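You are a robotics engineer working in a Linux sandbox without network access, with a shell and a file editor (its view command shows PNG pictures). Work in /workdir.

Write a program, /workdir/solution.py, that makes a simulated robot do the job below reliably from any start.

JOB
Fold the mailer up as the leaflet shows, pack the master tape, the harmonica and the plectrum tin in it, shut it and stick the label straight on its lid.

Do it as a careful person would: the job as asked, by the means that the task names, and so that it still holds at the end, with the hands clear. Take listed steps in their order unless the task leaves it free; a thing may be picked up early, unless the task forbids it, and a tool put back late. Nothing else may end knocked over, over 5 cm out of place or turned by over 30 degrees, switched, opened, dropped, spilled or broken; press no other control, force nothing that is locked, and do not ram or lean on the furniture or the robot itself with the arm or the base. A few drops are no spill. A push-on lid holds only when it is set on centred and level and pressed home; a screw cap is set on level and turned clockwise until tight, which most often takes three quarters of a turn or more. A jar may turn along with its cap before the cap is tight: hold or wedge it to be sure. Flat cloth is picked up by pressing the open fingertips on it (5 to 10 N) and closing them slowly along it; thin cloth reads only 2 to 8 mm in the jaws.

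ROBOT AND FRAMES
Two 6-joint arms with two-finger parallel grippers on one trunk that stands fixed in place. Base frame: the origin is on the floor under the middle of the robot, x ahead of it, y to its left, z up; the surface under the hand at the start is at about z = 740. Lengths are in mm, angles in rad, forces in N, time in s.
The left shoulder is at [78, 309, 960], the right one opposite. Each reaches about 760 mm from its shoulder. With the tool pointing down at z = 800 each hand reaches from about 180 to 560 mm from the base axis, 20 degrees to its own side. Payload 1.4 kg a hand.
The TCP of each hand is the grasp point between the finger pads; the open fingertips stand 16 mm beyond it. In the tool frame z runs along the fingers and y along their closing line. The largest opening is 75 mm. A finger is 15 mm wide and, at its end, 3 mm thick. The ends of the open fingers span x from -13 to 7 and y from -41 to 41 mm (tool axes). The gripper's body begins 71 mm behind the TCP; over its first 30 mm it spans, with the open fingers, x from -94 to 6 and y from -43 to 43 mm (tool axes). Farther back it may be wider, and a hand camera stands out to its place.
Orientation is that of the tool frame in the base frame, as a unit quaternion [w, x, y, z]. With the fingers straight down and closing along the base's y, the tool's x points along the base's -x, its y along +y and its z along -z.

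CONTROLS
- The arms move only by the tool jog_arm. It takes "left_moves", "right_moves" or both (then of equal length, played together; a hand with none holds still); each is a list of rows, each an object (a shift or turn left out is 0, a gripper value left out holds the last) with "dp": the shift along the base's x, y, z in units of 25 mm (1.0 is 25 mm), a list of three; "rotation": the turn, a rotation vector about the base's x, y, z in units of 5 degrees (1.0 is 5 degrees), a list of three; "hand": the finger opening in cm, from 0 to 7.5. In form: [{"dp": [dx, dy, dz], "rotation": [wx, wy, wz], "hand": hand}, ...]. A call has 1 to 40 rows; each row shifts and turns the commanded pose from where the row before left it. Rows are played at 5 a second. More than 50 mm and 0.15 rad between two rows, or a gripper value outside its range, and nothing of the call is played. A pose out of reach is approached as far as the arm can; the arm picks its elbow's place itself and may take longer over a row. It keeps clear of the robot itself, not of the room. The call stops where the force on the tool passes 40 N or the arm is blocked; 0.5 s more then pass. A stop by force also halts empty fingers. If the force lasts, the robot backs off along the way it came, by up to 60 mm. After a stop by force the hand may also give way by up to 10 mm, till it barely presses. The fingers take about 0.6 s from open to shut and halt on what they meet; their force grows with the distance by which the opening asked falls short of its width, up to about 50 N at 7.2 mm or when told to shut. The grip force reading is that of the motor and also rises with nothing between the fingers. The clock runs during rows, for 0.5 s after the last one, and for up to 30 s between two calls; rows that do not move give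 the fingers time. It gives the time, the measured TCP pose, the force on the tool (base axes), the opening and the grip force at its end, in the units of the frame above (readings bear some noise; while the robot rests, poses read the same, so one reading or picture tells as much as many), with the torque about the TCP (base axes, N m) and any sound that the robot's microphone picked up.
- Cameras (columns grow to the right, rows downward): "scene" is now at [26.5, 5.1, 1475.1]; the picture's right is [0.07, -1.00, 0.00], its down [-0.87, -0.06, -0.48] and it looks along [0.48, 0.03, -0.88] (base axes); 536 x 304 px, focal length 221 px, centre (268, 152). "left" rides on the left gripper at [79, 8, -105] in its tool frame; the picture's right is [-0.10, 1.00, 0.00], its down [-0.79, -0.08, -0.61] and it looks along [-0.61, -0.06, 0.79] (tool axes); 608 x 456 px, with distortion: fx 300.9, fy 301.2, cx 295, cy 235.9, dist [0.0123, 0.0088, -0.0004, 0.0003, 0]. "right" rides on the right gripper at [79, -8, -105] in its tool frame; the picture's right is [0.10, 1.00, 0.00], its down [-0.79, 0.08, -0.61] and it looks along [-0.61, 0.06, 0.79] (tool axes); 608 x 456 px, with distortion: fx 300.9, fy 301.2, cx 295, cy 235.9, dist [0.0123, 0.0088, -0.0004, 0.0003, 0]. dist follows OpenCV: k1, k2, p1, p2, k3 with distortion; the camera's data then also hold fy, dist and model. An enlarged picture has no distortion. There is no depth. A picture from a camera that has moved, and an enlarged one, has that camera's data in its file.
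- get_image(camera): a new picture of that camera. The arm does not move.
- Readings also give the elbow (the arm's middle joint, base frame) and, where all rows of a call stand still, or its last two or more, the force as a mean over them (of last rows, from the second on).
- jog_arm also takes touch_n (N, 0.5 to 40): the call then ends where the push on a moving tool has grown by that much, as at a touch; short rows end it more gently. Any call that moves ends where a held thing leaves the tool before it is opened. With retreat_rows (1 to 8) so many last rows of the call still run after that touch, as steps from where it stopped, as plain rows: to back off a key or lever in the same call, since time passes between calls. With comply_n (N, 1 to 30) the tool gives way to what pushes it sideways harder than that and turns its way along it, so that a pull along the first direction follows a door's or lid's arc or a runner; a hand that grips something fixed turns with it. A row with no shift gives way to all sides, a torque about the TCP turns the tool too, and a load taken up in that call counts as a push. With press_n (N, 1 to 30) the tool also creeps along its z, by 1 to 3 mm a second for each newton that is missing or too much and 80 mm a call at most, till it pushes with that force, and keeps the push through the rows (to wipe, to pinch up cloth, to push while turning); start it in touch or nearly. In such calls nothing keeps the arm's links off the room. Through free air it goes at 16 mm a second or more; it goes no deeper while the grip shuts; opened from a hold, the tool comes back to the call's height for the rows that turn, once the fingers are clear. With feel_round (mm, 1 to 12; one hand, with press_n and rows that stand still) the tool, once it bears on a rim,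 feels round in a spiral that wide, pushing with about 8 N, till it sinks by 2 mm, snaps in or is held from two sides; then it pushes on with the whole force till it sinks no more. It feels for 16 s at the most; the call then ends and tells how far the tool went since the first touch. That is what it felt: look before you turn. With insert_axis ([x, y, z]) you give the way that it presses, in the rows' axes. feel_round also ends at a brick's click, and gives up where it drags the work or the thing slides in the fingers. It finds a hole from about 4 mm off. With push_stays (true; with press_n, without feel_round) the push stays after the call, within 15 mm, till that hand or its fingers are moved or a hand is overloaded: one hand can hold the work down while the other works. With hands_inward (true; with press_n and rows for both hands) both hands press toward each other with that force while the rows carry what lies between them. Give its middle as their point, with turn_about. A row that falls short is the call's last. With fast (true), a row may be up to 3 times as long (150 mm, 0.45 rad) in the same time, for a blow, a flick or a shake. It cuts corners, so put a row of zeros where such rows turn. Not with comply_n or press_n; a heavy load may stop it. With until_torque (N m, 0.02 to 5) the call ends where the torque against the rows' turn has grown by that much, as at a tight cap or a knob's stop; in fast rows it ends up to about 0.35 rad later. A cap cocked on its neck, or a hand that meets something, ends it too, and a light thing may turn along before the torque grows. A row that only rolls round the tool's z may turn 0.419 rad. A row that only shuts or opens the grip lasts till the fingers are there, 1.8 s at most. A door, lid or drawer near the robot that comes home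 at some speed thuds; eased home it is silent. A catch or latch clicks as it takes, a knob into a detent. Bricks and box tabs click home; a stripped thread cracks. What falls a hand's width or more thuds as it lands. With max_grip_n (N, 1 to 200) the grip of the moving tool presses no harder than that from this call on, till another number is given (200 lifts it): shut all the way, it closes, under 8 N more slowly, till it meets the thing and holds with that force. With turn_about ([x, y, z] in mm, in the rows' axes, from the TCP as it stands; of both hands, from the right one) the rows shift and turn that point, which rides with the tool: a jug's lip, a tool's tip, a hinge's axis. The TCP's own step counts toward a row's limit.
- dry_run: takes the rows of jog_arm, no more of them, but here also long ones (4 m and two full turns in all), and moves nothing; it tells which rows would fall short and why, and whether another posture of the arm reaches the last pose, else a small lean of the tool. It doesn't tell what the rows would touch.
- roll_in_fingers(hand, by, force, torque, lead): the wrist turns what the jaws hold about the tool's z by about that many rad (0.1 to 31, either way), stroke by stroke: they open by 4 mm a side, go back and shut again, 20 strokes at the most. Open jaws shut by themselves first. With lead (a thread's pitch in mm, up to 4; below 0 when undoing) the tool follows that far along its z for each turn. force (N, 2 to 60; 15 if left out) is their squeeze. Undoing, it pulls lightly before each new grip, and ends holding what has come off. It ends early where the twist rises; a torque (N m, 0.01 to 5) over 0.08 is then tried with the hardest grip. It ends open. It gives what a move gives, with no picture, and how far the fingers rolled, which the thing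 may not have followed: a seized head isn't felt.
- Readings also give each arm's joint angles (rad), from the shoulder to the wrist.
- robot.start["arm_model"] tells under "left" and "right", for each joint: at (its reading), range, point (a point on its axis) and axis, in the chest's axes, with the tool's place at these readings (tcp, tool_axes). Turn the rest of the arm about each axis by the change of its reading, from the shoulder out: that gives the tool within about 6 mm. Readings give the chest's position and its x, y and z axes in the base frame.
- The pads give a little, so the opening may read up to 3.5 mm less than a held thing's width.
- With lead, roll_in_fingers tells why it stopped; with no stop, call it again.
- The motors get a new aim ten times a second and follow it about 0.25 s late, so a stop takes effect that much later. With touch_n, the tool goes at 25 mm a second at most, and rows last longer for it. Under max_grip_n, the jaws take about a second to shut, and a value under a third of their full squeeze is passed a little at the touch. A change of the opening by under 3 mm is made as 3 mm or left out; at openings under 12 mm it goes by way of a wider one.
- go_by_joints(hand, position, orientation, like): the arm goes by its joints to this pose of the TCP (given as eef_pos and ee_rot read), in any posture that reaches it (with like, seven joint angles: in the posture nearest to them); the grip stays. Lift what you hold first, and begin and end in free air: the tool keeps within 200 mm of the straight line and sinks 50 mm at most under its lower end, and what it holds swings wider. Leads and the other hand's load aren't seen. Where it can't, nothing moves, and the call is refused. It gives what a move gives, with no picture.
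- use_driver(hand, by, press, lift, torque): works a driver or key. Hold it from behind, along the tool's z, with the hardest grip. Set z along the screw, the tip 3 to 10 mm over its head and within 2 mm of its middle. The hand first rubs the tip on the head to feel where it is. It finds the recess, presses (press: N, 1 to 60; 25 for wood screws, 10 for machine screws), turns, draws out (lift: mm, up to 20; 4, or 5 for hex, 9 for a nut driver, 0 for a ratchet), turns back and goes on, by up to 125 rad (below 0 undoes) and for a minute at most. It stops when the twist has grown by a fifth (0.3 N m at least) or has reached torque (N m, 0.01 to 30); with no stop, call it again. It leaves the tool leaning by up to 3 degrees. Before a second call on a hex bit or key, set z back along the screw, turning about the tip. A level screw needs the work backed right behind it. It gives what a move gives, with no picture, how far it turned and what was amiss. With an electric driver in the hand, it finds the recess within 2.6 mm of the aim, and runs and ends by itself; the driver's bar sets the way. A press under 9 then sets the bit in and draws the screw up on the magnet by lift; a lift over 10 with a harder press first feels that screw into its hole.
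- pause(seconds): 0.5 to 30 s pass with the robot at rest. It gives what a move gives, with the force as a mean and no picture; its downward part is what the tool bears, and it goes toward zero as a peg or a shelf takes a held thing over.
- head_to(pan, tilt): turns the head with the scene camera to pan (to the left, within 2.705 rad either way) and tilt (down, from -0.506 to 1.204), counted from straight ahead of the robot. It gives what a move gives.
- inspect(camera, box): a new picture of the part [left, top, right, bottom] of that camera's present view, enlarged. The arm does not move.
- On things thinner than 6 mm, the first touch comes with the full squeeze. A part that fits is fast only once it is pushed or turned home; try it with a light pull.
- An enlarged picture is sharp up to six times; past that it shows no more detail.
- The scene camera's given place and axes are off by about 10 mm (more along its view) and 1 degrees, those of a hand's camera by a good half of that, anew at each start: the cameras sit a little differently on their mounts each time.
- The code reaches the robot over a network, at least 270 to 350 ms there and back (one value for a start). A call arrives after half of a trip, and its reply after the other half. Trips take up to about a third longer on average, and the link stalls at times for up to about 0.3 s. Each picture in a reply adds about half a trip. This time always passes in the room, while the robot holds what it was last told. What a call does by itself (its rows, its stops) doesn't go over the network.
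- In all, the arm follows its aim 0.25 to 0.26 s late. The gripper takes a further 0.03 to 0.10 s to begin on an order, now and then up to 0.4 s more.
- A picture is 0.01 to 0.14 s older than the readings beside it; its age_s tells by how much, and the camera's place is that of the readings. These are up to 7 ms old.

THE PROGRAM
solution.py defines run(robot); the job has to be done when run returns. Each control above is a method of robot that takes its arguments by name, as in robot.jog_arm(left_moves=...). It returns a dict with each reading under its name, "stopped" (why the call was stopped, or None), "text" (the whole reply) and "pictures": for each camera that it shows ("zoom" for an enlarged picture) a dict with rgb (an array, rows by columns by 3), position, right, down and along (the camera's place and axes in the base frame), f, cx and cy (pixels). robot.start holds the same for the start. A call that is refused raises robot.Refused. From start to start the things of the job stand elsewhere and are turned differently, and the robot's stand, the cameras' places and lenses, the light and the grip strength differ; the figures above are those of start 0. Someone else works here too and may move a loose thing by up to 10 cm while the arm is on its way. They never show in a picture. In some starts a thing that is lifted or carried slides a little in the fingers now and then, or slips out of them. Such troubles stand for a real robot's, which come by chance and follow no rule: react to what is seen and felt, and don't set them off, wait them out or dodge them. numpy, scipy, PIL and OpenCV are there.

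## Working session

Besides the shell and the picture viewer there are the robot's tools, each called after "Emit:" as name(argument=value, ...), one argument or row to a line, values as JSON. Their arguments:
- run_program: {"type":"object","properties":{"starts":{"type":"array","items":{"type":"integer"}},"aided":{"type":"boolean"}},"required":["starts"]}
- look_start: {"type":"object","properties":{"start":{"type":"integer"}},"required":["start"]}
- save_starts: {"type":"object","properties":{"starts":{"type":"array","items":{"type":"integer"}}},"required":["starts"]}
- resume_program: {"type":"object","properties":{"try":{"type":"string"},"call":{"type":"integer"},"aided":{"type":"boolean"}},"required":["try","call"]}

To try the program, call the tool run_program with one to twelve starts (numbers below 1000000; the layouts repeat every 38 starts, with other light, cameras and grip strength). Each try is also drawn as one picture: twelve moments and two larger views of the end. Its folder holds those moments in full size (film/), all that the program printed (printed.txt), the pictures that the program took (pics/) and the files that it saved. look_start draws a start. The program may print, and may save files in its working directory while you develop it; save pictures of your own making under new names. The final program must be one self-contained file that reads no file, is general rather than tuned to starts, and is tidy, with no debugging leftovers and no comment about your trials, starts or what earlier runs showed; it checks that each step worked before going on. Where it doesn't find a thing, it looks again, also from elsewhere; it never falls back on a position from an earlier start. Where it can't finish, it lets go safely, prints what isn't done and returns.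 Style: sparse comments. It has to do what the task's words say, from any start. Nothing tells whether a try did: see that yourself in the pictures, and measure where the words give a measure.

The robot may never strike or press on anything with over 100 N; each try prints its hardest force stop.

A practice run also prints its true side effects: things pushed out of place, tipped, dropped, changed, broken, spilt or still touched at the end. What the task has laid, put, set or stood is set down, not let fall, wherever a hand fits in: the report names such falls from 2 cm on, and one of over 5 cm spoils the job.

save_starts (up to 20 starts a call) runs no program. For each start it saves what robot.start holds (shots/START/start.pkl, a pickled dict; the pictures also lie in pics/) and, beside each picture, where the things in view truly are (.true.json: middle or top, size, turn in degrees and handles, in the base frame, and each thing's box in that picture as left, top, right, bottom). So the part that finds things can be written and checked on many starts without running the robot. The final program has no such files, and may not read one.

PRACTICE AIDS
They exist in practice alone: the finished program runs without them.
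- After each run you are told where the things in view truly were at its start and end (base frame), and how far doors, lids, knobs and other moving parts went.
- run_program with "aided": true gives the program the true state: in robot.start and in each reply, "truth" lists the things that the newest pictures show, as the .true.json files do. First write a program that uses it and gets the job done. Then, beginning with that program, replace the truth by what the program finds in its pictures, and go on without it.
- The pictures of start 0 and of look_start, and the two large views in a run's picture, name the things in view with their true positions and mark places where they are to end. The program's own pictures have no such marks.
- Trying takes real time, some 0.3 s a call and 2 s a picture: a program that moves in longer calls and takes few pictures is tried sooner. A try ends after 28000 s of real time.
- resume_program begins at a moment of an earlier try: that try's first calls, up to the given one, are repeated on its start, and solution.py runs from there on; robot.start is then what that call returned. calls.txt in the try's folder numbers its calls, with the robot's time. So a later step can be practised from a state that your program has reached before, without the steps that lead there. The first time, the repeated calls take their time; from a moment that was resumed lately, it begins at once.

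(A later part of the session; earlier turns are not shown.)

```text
truly, parts that move: mailer left inner wall turns from 90 (shut) to 0 (open) degrees: 0 at the start, 0 to 107.5 on the way, 96.5 at the end; mailer left wall top turns from 90 (shut) to 0 (open) degrees: 0 at the start, 0 to 97.5 on the way, 82.9 at the end; mailer left outer wall turns from 90 (shut) to 0 (open) degrees: -0 at the start, -0 to 90 on the way, 89.7 at the end; mailer left back ear turns from 90 (shut) to 0 (open) degrees: 0 at the start, -12.7 to 159.7 on the way, 89.5 at the end; mailer left front ear turns from 90 (shut) to 0 (open) degrees: -0 at the start, -1.6 to 172 on the way, 89.6 at the end; mailer left lid wing turns from 90 (shut) to 0 (open) degrees: 0 at the start, -1.4 to 167.1 on the way, 97.1 at the end; mailer right front ear turns from 90 (shut) to 0 (open) degrees: -0 at the start, -1.6 to 169.6 on the way, 89.9 at the end; mailer right inner wall turns from 90 (shut) to 0 (open) degrees: 0 at the start, 0 to 107.9 on the way, 97.6 at the end
The mailer is folded, packed, shut and labelled.

start 184: the program ran to its end; ended at 1061 s after 472 calls; force stops 0; side effects: none; picture: runs/096_start184/film.png
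truly, at the start (base frame, mm): mailer middle [413.0, -90.0, 741.0], turned -94.0 degrees; master tape middle [357.0, -427.0, 752.0], turned -108.0 degrees; mailer inside top [417.0, -90.0, 743.0], turned -94.0 degrees; harmonica middle [447.0, -461.0, 753.0], turned -115.0 degrees; plectrum tin middle [529.0, -492.0, 752.0], turned -105.0 degrees; label middle [486.0, 245.0, 815.0], turned -98.0 degrees; label feeder middle [524.0, 240.0, 777.0], turned -98.0 degrees; mailer left inner wall middle [425.0, 106.0, 741.0], turned to 0.0 degrees (shut 90.0, open 0.0); purple post tray middle [440.0, -458.0, 746.0], turned -111.0 degrees; mailer left wall top middle [423.0, 68.0, 741.0], turned to 0.0 degrees (shut 90.0, open 0.0); mailer left front ear middle [329.0, 21.0, 741.0], turned to -0.0 degrees (shut 90.0, open 0.0); mailer left outer wall middle [421.0, 29.0, 741.0], turned to -0.0 degrees (shut 90.0, open 0.0); mailer right inner wall middle [401.0, -285.0, 741.0], turned to 0.0 degrees (shut 90.0, open 0.0); mailer right wall top middle [403.0, -247.0, 741.0], turned to 0.0 degrees (shut 90.0, open 0.0); mailer right front ear middle [316.0, -189.0, 741.0], turned to -0.0 degrees (shut 90.0, open 0.0)
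truly, at the end (base frame, mm): mailer middle [398.0, -65.0, 741.0], turned -92.0 degrees; label middle [399.0, -88.0, 812.0], turned -93.0 degrees; mailer right wall top middle [395.0, -145.0, 813.0], turned to 80.8 degrees (shut 90.0, open 0.0); mailer right front ear middle [363.0, -144.0, 776.0], turned to 89.9 degrees (shut 90.0, open 0.0); mailer right outer wall middle [395.0, -149.0, 777.0], turned to 89.7 degrees (shut 90.0, open 0.0); mailer right inner wall middle [395.0, -141.0, 779.0], turned to 98.6 degrees (shut 90.0, open 0.0); mailer right lid wing middle [397.0, -133.0, 784.0], turned to 100.0 degrees (shut 90.0, open 0.0); mailer lid middle [398.0, -65.0, 810.0], turned to 91.4 degrees (shut 90.0, open 0.0); mailer front wall middle [341.0, -63.0, 777.0], turned to 89.4 degrees (shut 90.0, open 0.0); mailer tuck flap middle [344.0, -63.0, 776.0], turned to 88.2 degrees (shut 90.0, open 0.0); label feeder middle [524.0, 240.0, 777.0], turned -98.0 degrees; mailer back wall middle [454.0, -67.0, 777.0], turned to 91.0 degrees (shut 90.0, open 0.0); mailer left wall top middle [401.0, 15.0, 813.0], turned to 84.1 degrees (shut 90.0, open 0.0); mailer left front ear middle [369.0, 16.0, 776.0], turned to 89.5 degrees (shut 90.0, open 0.0); purple post tray middle [440.0, -458.0, 746.0], turned -111.0 degrees; mailer left outer wall middle [401.0, 18.0, 777.0], turned to 89.6 degrees (shut 90.0, open 0.0)
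truly, parts that move: mailer left inner wall turns from 90 (shut) to 0 (open) degrees: 0 at the start, 0 to 103.3 on the way, 95.3 at the end; mailer left wall top turns from 90 (shut) to 0 (open) degrees: 0 at the start, 0 to 98.3 on the way, 84.1 at the end; mailer left front ear turns from 90 (shut) to 0 (open) degrees: -0 at the start, -3.6 to 161.1 on the way, 89.5 at the end; mailer left outer wall turns from 90 (shut) to 0 (open) degrees: -0 at the start, -0 to 89.8 on the way, 89.6 at the end; mailer right inner wall turns from 90 (shut) to 0 (open) degrees: 0 at the start, 0 to 111.5 on the way, 98.6 at the end; mailer right wall top turns from 90 (shut) to 0 (open) degrees: 0 at the start, -0.1 to 81.7 on the way, 80.8 at the end; mailer right front ear turns from 90 (shut) to 0 (open) degrees: -0 at the start, -3.6 to 161.2 on the way, 89.9 at the end; mailer right outer wall turns from 90 (shut) to 0 (open) degrees: -0 at the start, -0 to 90.4 on the way, 89.7 at the end
The mailer is folded, packed, shut and labelled.

start 186: the program ran to its end; ended at 1150 s after 515 calls; force stops 0; side effects: none; picture: runs/096_start186/film.png
truly, at the start (base frame, mm): mailer middle [512.0, 21.0, 741.0], turned 25.0 degrees; master tape middle [477.0, -235.0, 752.0], turned -167.0 degrees; mailer inside top [510.0, 24.0, 743.0], turned 25.0 degrees; harmonica middle [493.0, -330.0, 753.0], turned -174.0 degrees; plectrum tin middle [507.0, -416.0, 752.0], turned -164.0 degrees; label middle [539.0, 405.0, 815.0], turned -88.0 degrees; mailer tuck flap middle [399.0, 265.0, 741.0], turned to -0.0 degrees (shut 90.0, open 0.0); label feeder middle [577.0, 406.0, 777.0], turned -88.0 degrees; mailer lid middle [435.0, 186.0, 741.0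], turned to -0.0 degrees (shut 90.0, open 0.0); mailer left lid wing middle [346.0, 145.0, 741.0], turned to 0.0 degrees (shut 90.0, open 0.0); mailer right lid wing middle [525.0, 227.0, 741.0], turned to 0.0 degrees (shut 90.0, open 0.0); purple post tray middle [491.0, -322.0, 746.0], turned -170.0 degrees
truly, at the end (base frame, mm): mailer middle [407.0, -40.0, 741.0], turned -93.0 degrees; label middle [408.0, -62.0, 812.0], turned -93.0 degrees; mailer right wall top middle [403.0, -120.0, 813.0], turned to 80.8 degrees (shut 90.0, open 0.0); mailer right front ear middle [371.0, -118.0, 776.0], turned to 89.9 degrees (shut 90.0, open 0.0); mailer right outer wall middle [402.0, -123.0, 777.0], turned to 89.7 degrees (shut 90.0, open 0.0); mailer right inner wall middle [403.0, -116.0, 779.0], turned to 98.6 degrees (shut 90.0, open 0.0); mailer right lid wing middle [405.0, -108.0, 784.0], turned to 98.7 degrees (shut 90.0, open 0.0); mailer left wall top middle [412.0, 40.0, 813.0], turned to 82.0 degrees (shut 90.0, open 0.0); mailer front wall middle [350.0, -37.0, 777.0], turned to 89.4 degrees (shut 90.0, open 0.0); mailer lid middle [408.0, -40.0, 810.0], turned to 91.4 degrees (shut 90.0, open 0.0); mailer tuck flap middle [353.0, -37.0, 776.0], turned to 88.2 degrees (shut 90.0, open 0.0); mailer left front ear middle [380.0, 42.0, 776.0], turned to 89.5 degrees (shut 90.0, open 0.0); purple post tray middle [491.0, -336.0, 746.0], turned -171.0 degrees; mailer left outer wall middle [412.0, 43.0, 777.0], turned to 89.7 degrees (shut 90.0, open 0.0); mailer left inner wall middle [412.0, 36.0, 779.0], turned to 97.4 degrees (shut 90.0, open 0.0); mailer left lid wing middle [413.0, 28.0, 784.0], turned to 97.9 degrees (shut 90.0, open 0.0)
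truly, parts that move: mailer tuck flap turns from 90 (shut) to 0 (open) degrees: -0 at the start, -1.2 to 114.5 on the way, 88.2 at the end; mailer lid turns from 90 (shut) to 0 (open) degrees: -0 at the start, -9.2 to 91.5 on the way, 91.4 at the end; mailer left lid wing turns from 90 (shut) to 0 (open) degrees: 0 at the start, -0.3 to 168.3 on the way, 97.9 at the end; mailer right lid wing turns from 90 (shut) to 0 (open) degrees: 0 at the start, 0 to 169.5 on the way, 98.7 at the end; mailer left back ear turns from 90 (shut) to 0 (open) degrees: 0 at the start, -12.4 to 157.3 on the way, 89.5 at the end; mailer back wall turns from 90 (shut) to 0 (open) degrees: -0 at the start, -0.1 to 141.1 on the way, 91 at the end; mailer left outer wall turns from 90 (shut) to 0 (open) degrees: -0 at the start, -0.1 to 90 on the way, 89.7 at the end; mailer left wall top turns from 90 (shut) to 0 (open) degrees: 0 at the start, -0.1 to 93.7 on the way, 82 at the end
The mailer is folded, packed, shut and labelled.

start 189: the program ran to its end; ended at 1111 s after 500 calls; force stops 0; side effects: none; picture: runs/096_start189/film.png
truly, at the start (base frame, mm): mailer middle [458.0, -91.0, 741.0], turned -89.0 degrees; master tape middle [409.0, -450.0, 752.0], turned -88.0 degrees; mailer inside top [462.0, -91.0, 743.0], turned -89.0 degrees; harmonica middle [505.0, -451.0, 753.0], turned -95.0 degrees; plectrum tin middle [592.0, -452.0, 752.0], turned -85.0 degrees; label middle [519.0, 290.0, 815.0], turned -112.0 degrees; label feeder middle [554.0, 276.0, 777.0], turned -112.0 degrees; purple post tray middle [497.0, -451.0, 746.0], turned -91.0 degrees; mailer left inner wall middle [453.0, 105.0, 741.0], turned to 0.0 degrees (shut 90.0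, open 0.0); mailer left wall top middle [454.0, 67.0, 741.0], turned to 0.0 degrees (shut 90.0, open 0.0); mailer left front ear middle [365.0, 12.0, 741.0], turned to -0.0 degrees (shut 90.0, open 0.0); mailer left outer wall middle [455.0, 28.0, 741.0], turned to -0.0 degrees (shut 90.0, open 0.0); mailer right inner wall middle [463.0, -287.0, 741.0], turned to 0.0 degrees (shut 90.0, open 0.0)
truly, at the end (base frame, mm): mailer middle [411.0, -60.0, 741.0], turned -93.0 degrees; label middle [409.0, -83.0, 812.0], turned -94.0 degrees; mailer right wall top middle [407.0, -140.0, 813.0], turned to 79.1 degrees (shut 90.0, open 0.0); mailer right front ear middle [376.0, -138.0, 776.0], turned to 89.6 degrees (shut 90.0, open 0.0); mailer right outer wall middle [407.0, -143.0, 777.0], turned to 89.7 degrees (shut 90.0, open 0.0); mailer right inner wall middle [407.0, -136.0, 779.0], turned to 100.2 degrees (shut 90.0, open 0.0); mailer right lid wing middle [410.0, -127.0, 784.0], turned to 100.1 degrees (shut 90.0, open 0.0); mailer lid middle [411.0, -60.0, 810.0], turned to 91.5 degrees (shut 90.0, open 0.0); mailer front wall middle [354.0, -57.0, 777.0], turned to 89.4 degrees (shut 90.0, open 0.0); mailer tuck flap middle [357.0, -57.0, 776.0], turned to 88.1 degrees (shut 90.0, open 0.0); mailer left wall top middle [415.0, 20.0, 813.0], turned to 84.1 degrees (shut 90.0, open 0.0); mailer left front ear middle [383.0, 22.0, 776.0], turned to 89.5 degrees (shut 90.0, open 0.0); label feeder middle [554.0, 276.0, 777.0], turned -112.0 degrees; mailer left outer wall middle [415.0, 24.0, 777.0], turned to 89.6 degrees (shut 90.0, open 0.0); mailer back wall middle [467.0, -62.0, 777.0], turned to 90.9 degrees (shut 90.0, open 0.0); mailer left inner wall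 middle [414.0, 16.0, 778.0], turned to 95.3 degrees (shut 90.0, open 0.0)
truly, parts that move: mailer left inner wall turns from 90 (shut) to 0 (open) degrees: 0 at the start, 0 to 105.5 on the way, 95.3 at the end; mailer left wall top turns from 90 (shut) to 0 (open) degrees: 0 at the start, 0 to 98.2 on the way, 84.1 at the end; mailer left front ear turns from 90 (shut) to 0 (open) degrees: -0 at the start, -9.3 to 169.4 on the way, 89.5 at the end; mailer left outer wall turns from 90 (shut) to 0 (open) degrees: -0 at the start, -0.1 to 89.9 on the way, 89.6 at the end; mailer right inner wall turns from 90 (shut) to 0 (open) degrees: 0 at the start, 0 to 111.6 on the way, 100.2 at the end; mailer right front ear turns from 90 (shut) to 0 (open) degrees: -0 at the start, -9.3 to 160.4 on the way, 89.6 at the end; mailer right wall top turns from 90 (shut) to 0 (open) degrees: 0 at the start, 0 to 80.5 on the way, 79.1 at the end; mailer right outer wall turns from 90 (shut) to 0 (open) degrees: -0 at the start, -0 to 90.3 on the way, 89.7 at the end
The mailer is folded, packed, shut and labelled.
```

```bash
cd /workdir; cmp solution.py bak10/final.py && echo same; cat ends.py inside.py; python3 ends.py runs/096_*; python3 inside.py runs/096_*; ls -la view/a.png view/b.png
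```

```text
same
import glob,cv2,numpy as np,os,sys
ims=[]
for d in sys.argv[1:]:
    fs=sorted(glob.glob(f'/workdir/runs/{d}/pics/*zoom*.png')); f=fs[-1]; im=cv2.imread(f)
    im=cv2.resize(im,(456,258)); im=(255*(im/255.)**.8).astype(np.uint8); cv2.putText(im,f'{d} {os.path.basename(f)}',(5,18),0,.6,(0,0,255),2); ims.append(im)
ims+=[0*ims[0]]*(-len(ims)%3)
cv2.imwrite('/workdir/view/b.png',np.vstack([np.hstack(ims[i:i+3]) for i in range(0,len(ims),3)]))
import glob,cv2,numpy as np,os,sys
ims=[]
for d in sys.argv[1:]:
    fs=sorted(glob.glob(f'/workdir/runs/{d}/pics/*zoom*.png')); n=lambda f:int(os.path.basename(f)[:3])
    f=min(fs,key=lambda f:abs(n(f)-(n(fs[-1])-82))); im=cv2.imread(f)
    im=cv2.resize(im,(456,258)); im=(255*(im/255.)**.7).astype(np.uint8); cv2.putText(im,f'{d} {os.path.basename(f)}',(5,18),0,.6,(0,0,255),2); ims.append(im)
ims+=[0*ims[0]]*(-len(ims)%3)
cv2.imwrite('/workdir/view/a.png',np.vstack([np.hstack(ims[i:i+3]) for i in range(0,len(ims),3)]))
-rw-r--r-- 1 agent agent 1396594 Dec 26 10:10 view/a.png
-rw-r--r-- 1 agent agent 1834511 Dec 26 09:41 view/b.pngTraceback (most recent call last):
  File "/workdir/ends.py", line 4, in <module>
    fs=sorted(glob.glob(f'/workdir/runs/{d}/pics/*zoom*.png')); f=fs[-1]; im=cv2.imread(f)
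                                                                  ~~^^^^
IndexError: list index out of range
Traceback (most recent call last):
  File "/workdir/inside.py", line 5, in <module>
    f=min(fs,key=lambda f:abs(n(f)-(n(fs[-1])-82))); im=cv2.imread(f)
ValueError: min() iterable argument is empty
```

```bash
cd /workdir; R=$(ls runs | grep ^096_); python3 ends.py $R; python3 inside.py $R; ls -la view/a.png view/b.png
```

```text
-rw-r--r-- 1 agent agent 1829465 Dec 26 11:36 view/a.png
-rw-r--r-- 1 agent agent 1828964 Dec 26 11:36 view/b.png
```

View /workdir/view/b.png

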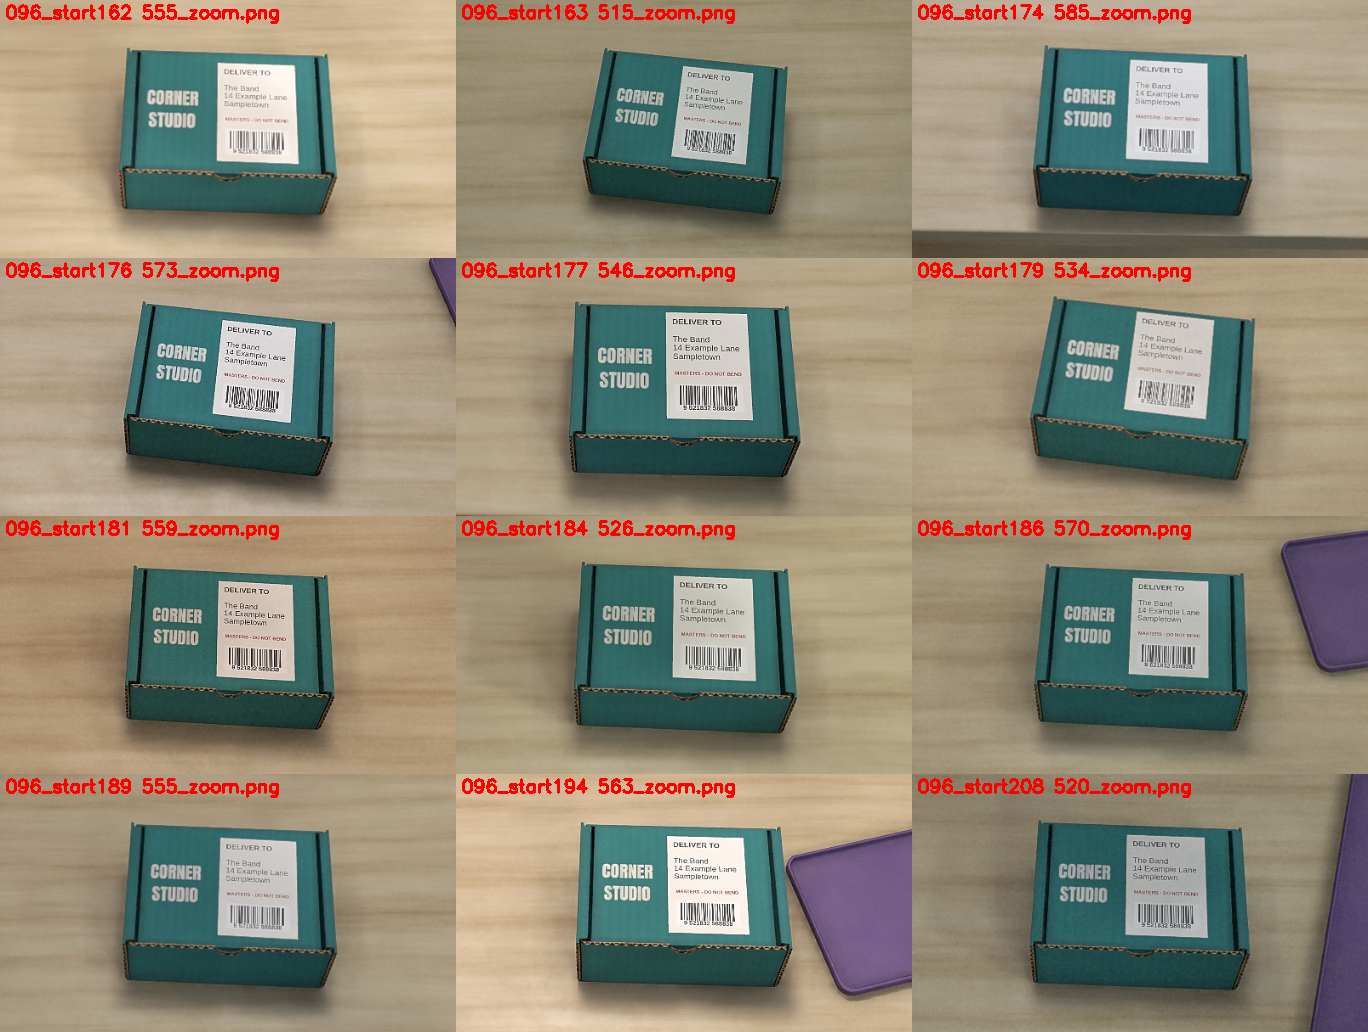

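View /workdir/view/a.png

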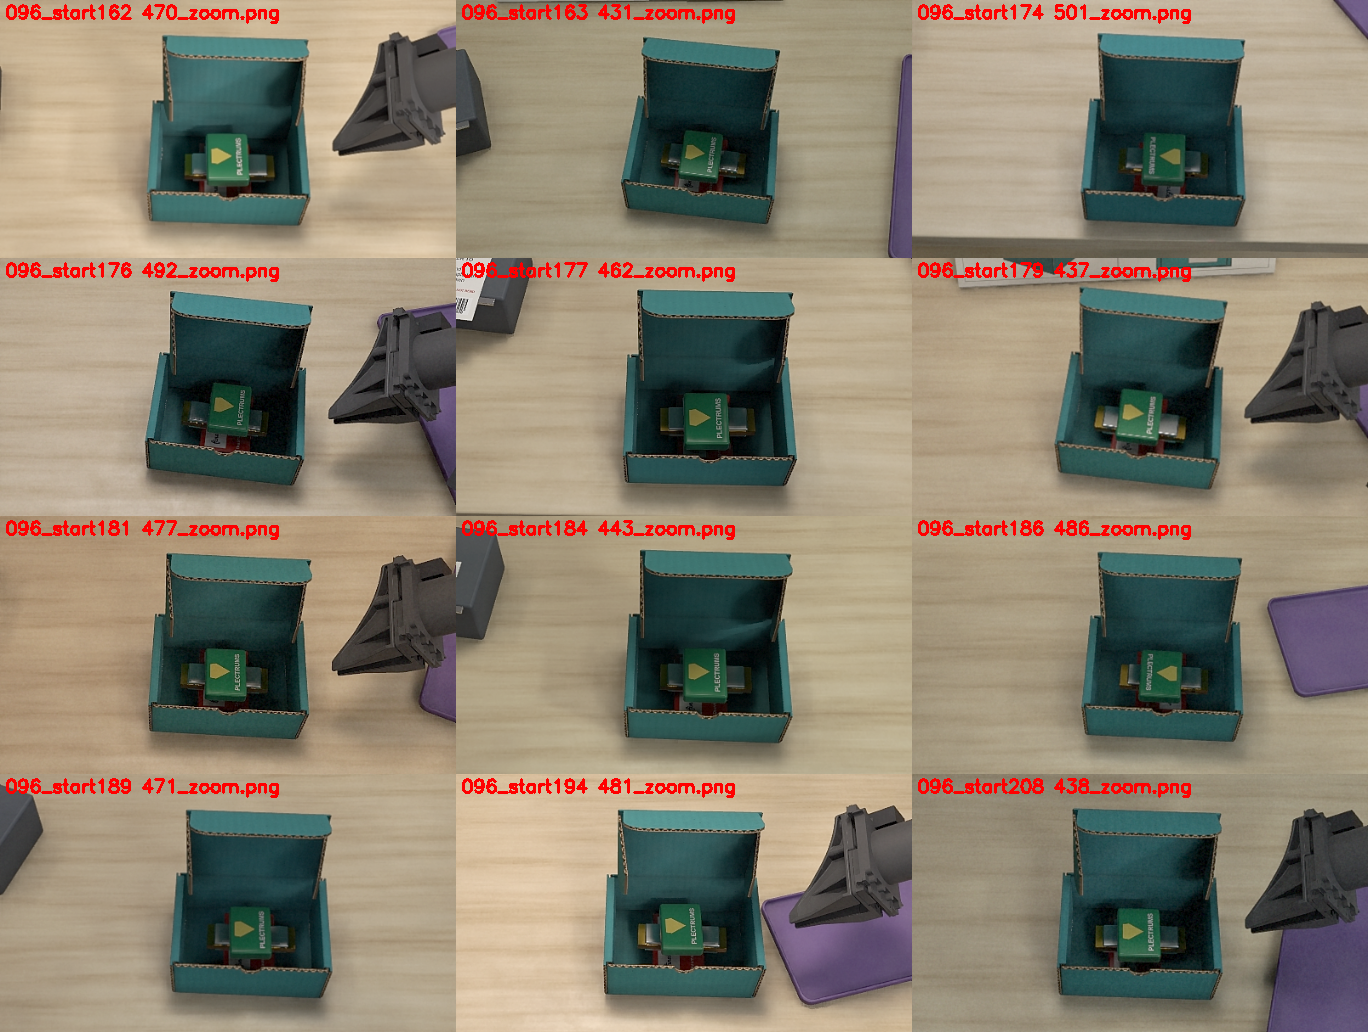

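```bash
cd /workdir; for s in 174 176 179; do echo == $s; grep -v "s jog_arm$\|s inspect$\|s get_image$" runs/096_start$s/calls.txt | head -20; ls runs/096_start$s/pics | grep png | wc -l; done; head -3 runs/096_start174/calls.txt; grep -n "def play" -A42 rig.py | tail -44; grep -n "could not get to" -B14 -A3 plan.py rig.py | cut -c1-170 | tail -42; grep -n "def pull_tray" -A24 pack.py task.py | cut -c1-170
```

```text
== 174
2 5.2 s head_to
6 9.0 s head_to
8 11.0 s head_to
11 13.7 s head_to
237 561.3 s go_by_joints
278 663.5 s go_by_joints
324 758.5 s go_by_joints
326 760.8 s go_by_joints
162
== 176
2 3.8 s head_to
6 7.3 s head_to
8 9.3 s head_to
11 11.7 s head_to
159
== 179
2 5.2 s head_to
6 8.8 s head_to
8 10.8 s head_to
11 13.3 s head_to
204 479.7 s go_by_joints
245 584.5 s go_by_joints
426 937.1 s go_by_joints
428 944.6 s go_by_joints
445 973.8 s go_by_joints
447 977.9 s go_by_joints
152
1 3.8 s jog_arm
2 5.2 s head_to
3 5.7 s get_image
66:    def play(self, plans, openings, rest=0, **options):
67-        """Send commanded poses and openings to the robot. After a harmless halt the rest is sent anew."""
68-        count, shortfall, jolts = max(map(len, plans.values())), 0, 0
69-        still = [a for a in self.arms if all(gap(a.command, T)[0] < 1 for T in plans.get(a, ()))]
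70-        steps = [{a: (p[min(i, count - 1)], openings[a][i] if i < len(openings.get(a, ())) else None) for a, p in plans.items()}
71-                 for i in range(count + rest)]
72-        widths, places = {}, {a: a.at for a in self.arms if a not in plans}
73-        while steps:
74-            rows, marks = {a: [] for a in steps[0]}, []
75-            for i, step in enumerate(steps):
76-                n = int(max(max(np.array(gap(a.command, T)) / (49, 8.5)) for a, (T, _) in step.items())) + 1
77-                if len(marks) + n > 40:
78-                    break
79-                for a in rows:
80-                    T, width = step.get(a, (a.command, None))
81-                    row = {'dp': ((T[:3, 3] - a.command[:3, 3]) / 25 / n).round(5).tolist(),
82-                           'rotation': (np.degrees(rotvec(T[:3, :3] @ a.command[:3, :3].T)) / 5 / n).round(5).tolist()}
83-                    rows[a] += [row if width is None else dict(row, hand=float(np.clip(width, 0, 75)) / 10)] * n
84-                    a.command = T
85-                marks += [(i, [a.command for a in self.arms])] * n
86-            self.reply = self.call('jog_arm', **{a.hand + '_moves': r for a, r in rows.items()}, **options)
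87-            stopped = self.reply['stopped'] or ''
88-            short = re.findall(r'(left|right) hand out of reach.*row (\d+):.*short by ([\d.]+) mm', self.reply['text'])
89-            shortfall += sum(float(mm) + 3 for *_, mm in short)
90-            ends = [int(row) for row in re.findall(r'in row (\d+)', stopped) + [row for _, row, _ in short]]
91-            last, commands = marks[min([len(marks), *ends]) - 1]
92-            for a, T in zip(self.arms, commands):
93-                a.command = read_pose(self.reply, a.hand) if stopped else T
94-                a.lost |= bool(stopped or short)
95-                a.read(self.reply)
96-            jolt = 'force' in stopped and any(a.hand + ' hand' in stopped and np.linalg.norm(a.felt) < 28 for a in still)
97-            jolts += jolt
98-            harmless = not stopped or jolt or 'held thing left' in stopped and not any(len(a.load) for a in self.arms)
99-            if not harmless or jolts > 2:
100-                self.give_up(stopped)
101-            if shortfall > 25:
102-                self.give_up('a hand could not get to its aim')
103-            if any(gap(a.at, T)[0] > 20 for a, T in places.items()):
104-                self.give_up('the hand that held the mailer has slipped')
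105-            widths.update({a: width for step in steps[:last + 1] for a, (_, width) in step.items() if width is not None})
106-            steps = steps[last + (not stopped):]
107-            if stopped:
108-                steps[0] = {a: (steps[0].get(a, (T,))[0], widths.get(a)) for a, T in zip(self.arms, commands)}
rig.py-88-            short = re.findall(r'(left|right) hand out of reach.*row (\d+):.*short by ([\d.]+) mm', self.reply['text'])
rig.py-89-            shortfall += sum(float(mm) + 3 for *_, mm in short)
rig.py-90-            ends = [int(row) for row in re.findall(r'in row (\d+)', stopped) + [row for _, row, _ in short]]
rig.py-91-            last, commands = marks[min([len(marks), *ends]) - 1]
rig.py-92-            for a, T in zip(self.arms, commands):
rig.py-93-                a.command = read_pose(self.reply, a.hand) if stopped else T
rig.py-94-                a.lost |= bool(stopped or short)
rig.py-95-                a.read(self.reply)
rig.py-96-            jolt = 'force' in stopped and any(a.hand + ' hand' in stopped and np.linalg.norm(a.felt) < 28 for a in still)
rig.py-97-            jolts += jolt
rig.py-98-            harmless = not stopped or jolt or 'held thing left' in stopped and not any(len(a.load) for a in self.arms)
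rig.py-99-            if not harmless or jolts > 2:
rig.py-100-                self.give_up(stopped)
rig.py-101-            if shortfall > 25:
rig.py:102:                self.give_up('a hand could not get to its aim')
rig.py-103-            if any(gap(a.at, T)[0] > 20 for a, T in places.items()):
rig.py-104-                self.give_up('the hand that held the mailer has slipped')
rig.py-105-            widths.update({a: width for step in steps[:last + 1] for a, (_, width) in step.items() if width is not None})
pack.py:25:def pull_tray(rig, m, grasp, goal):
pack.py-26-    R, start = rig.right, rig.tray
pack.py-27-    go(rig, m, R, backed(start @ grasp, 50), 22)
pack.py-28-    rig.move({R: [backed(start @ grasp, 15), start @ grasp]}, push={R: [0 * UP, DOWN]}, speed=9, rest=1)
pack.py-29-    rig.grip(R, 0, 3)
pack.py-30-    check_pinch(R, 'rim of the tray')
pack.py-31-    if rig.tray_home is None:
pack.py-32-        rig.tray_home = start
pack.py-33-    rig.move({R: goal @ grasp}, speed=10, spin=3, rest=2)
pack.py-34-    note_tray(rig, goal)
pack.py-35-    rig.grip(R, 18, 2)
pack.py-36-    rig.move({R: backed(goal @ grasp, 50)}, push={R: 0 * UP}, speed=15)
pack.py-37-
pack.py-38-
pack.py-39-def plan_tray(rig, m, goals, things=()):
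pack.py-40-    """To which of the (cost, pose) goals the tray should go for these things on it to be in reach, and how to hold it on the way."""
pack.py-41-    start = rig.tray
pack.py-42-
pack.py-43-    def work(rig, m, grasp, goal):
pack.py-44-        outline = apply(goal, filled(corners(TRAY)))
pack.py-45-        if len(goals) > 1:
pack.py-46-            rig.note(min(on_table(rig, goal[:3, 3]) - 50, outline[:, 0].min() - 160, rig.tree.query(outline)[0].min()))
pack.py-47-        for thing, T in things:
pack.py-48-            rig.note(facing(rig, rig.tree, thing, goal @ inv(start) @ T)[0])
pack.py-49-        pull_tray(rig, m, grasp, goal)
```

```bash
cd /workdir; cat > sheet.py <<'E'
import glob,cv2,numpy as np,os,sys
d,lo,hi,pat=sys.argv[1],int(sys.argv[2]),int(sys.argv[3]),sys.argv[4].split(',')
fs=[f for f in sorted(glob.glob(f'/workdir/runs/{d}/pics/*.png')) if lo<=int(os.path.basename(f)[:3])<=hi and any(p in os.path.basename(f) for p in pat)]
ims=[]; W=int(sys.argv[5]) if len(sys.argv)>5 else 6; w=1368//W; h=w*3//5
for f in fs:
    im=cv2.resize(cv2.imread(f),(w,h)); im=(255*(im/255.)**.75).astype(np.uint8); cv2.putText(im,os.path.basename(f)[:-4],(3,14),0,.5,(0,0,255),2); ims.append(im)
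ims+=[0*ims[0]]*(-len(ims)%W)
cv2.imwrite('/workdir/view/c.png',np.vstack([np.hstack(ims[i:i+W]) for i in range(0,len(ims),W)])); print(len(fs))
E
python3 sheet.py 096_start174 300 500 zoom
```

```text
31
```

View /workdir/view/c.png

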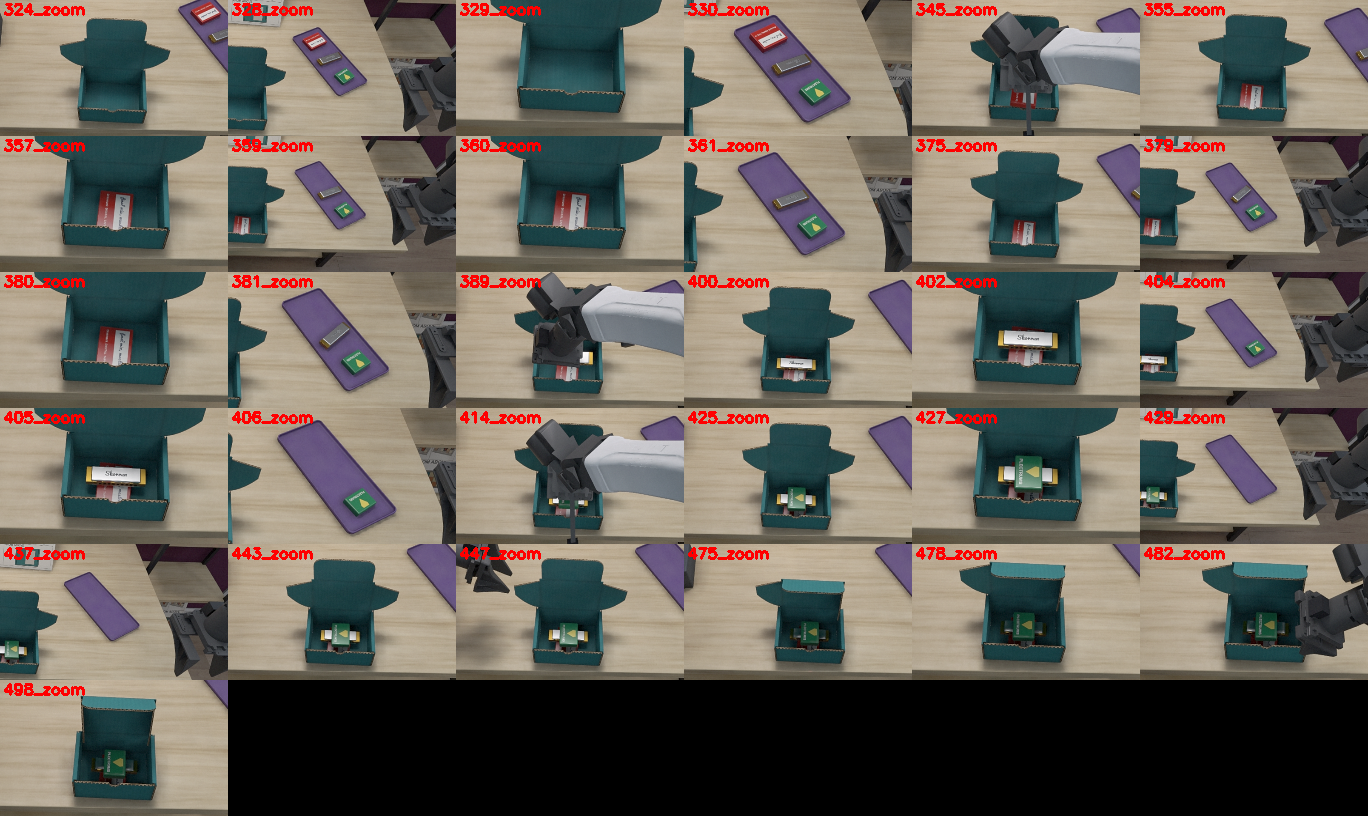

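```bash
cd /workdir; python3 sheet.py 096_start176 20 440 zoom 8; cp view/c.png view/d.png; python3 sheet.py 096_start179 420 540 zoom,left 8; sed -n '415,452p' runs/096_start179/calls.txt | tr '\n' ';'
```

```text
47
21
415 914.1 s jog_arm;416 914.4 s inspect;417 915.0 s get_image;418 915.5 s get_image;419 920.5 s inspect;420 924.1 s jog_arm;421 924.4 s inspect;422 931.5 s jog_arm;423 932.6 s jog_arm;424 934.3 s jog_arm;425 935.9 s jog_arm;426 937.1 s go_by_joints;427 943.5 s jog_arm;428 944.6 s go_by_joints;429 945.8 s jog_arm;430 946.1 s inspect;431 946.6 s get_image;432 947.1 s get_image;433 948.6 s inspect;434 952.2 s jog_arm;435 952.5 s inspect;436 959.9 s jog_arm;437 960.9 s jog_arm;438 961.3 s get_image;439 963.8 s jog_arm;440 964.9 s jog_arm;441 966.9 s jog_arm;442 971.3 s jog_arm;443 971.6 s inspect;444 972.2 s get_image;445 973.8 s go_by_joints;446 976.8 s jog_arm;447 977.9 s go_by_joints;448 983.1 s jog_arm;449 983.4 s inspect;450 985.0 s jog_arm;451 985.3 s inspect;452 986.8 s jog_arm;
```

View /workdir/view/d.png

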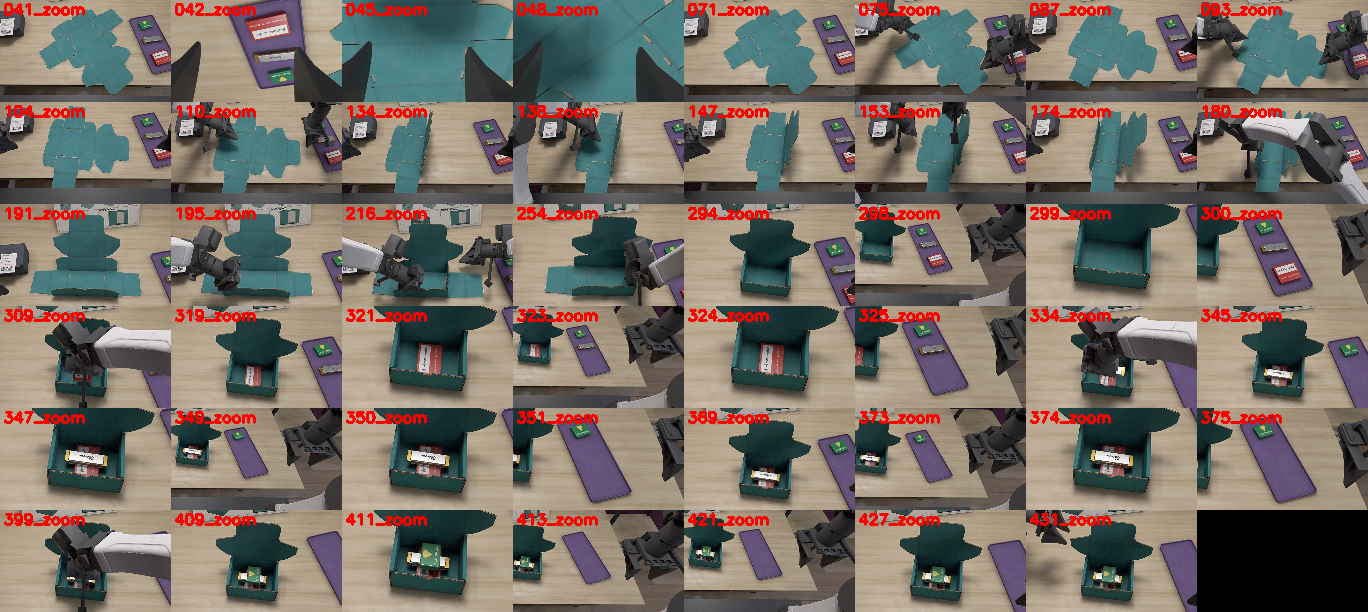

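View /workdir/view/c.png

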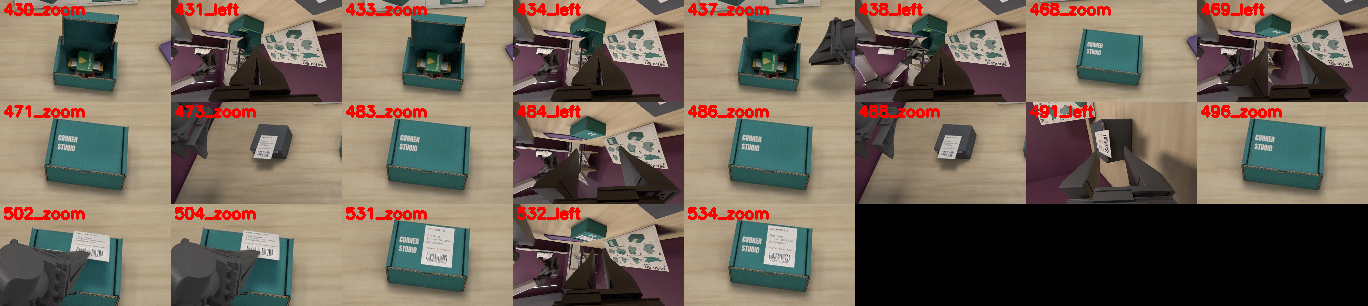

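```bash
cd /workdir; grep -n "#" solution.py | cut -c1-170; grep -n "^import\|^from" solution.py; grep -n "print(" solution.py; sed -n '/^def run/,$p' solution.py; cmp solution.py bak10/final.py && echo same
```

```text
22:# Geometry and kinematics
118:# The mailer and pictures of it
331:# Arms
758:# Finding things
935:# Planning
1129:# Calibrating and keeping track of the mailer
1304:# Walls
1510:        # A half rolled wall is scooped up from outside and taken nearer to its ridge.
1608:# Lid
1736:# Packing
1867:# Label
1975:# The job
1979:SPRUNG = 76  # Angle of a folded front or back wall that nothing holds.
7:import re
8:from collections import namedtuple
9:from contextlib import suppress
10:from copy import copy
11:from functools import cached_property, lru_cache, partial
12:from itertools import product
14:import cv2
15:import numpy as np
16:from scipy.ndimage import map_coordinates
17:from scipy.optimize import least_squares
18:from scipy.spatial import cKDTree
19:from scipy.spatial.transform import Rotation as Rot
2312:            print('Trouble:', trouble)
2323:    print('Not done: ' + ', '.join(left) if left else 'The mailer is folded, packed, shut and labelled.')
def run(robot):
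    rig, m, left = Rig(robot), Mailer(level(*MIDDLE, 0)), list(STEPS)
    while left and attempt(rig, m, STEPS[left[0]]):
        left.pop(0)
    if 'put the tray back' in left[1:] and attempt(rig, m, return_tray):
        left.remove('put the tray back')
    print('Not done: ' + ', '.join(left) if left else 'The mailer is folded, packed, shut and labelled.')
same
```

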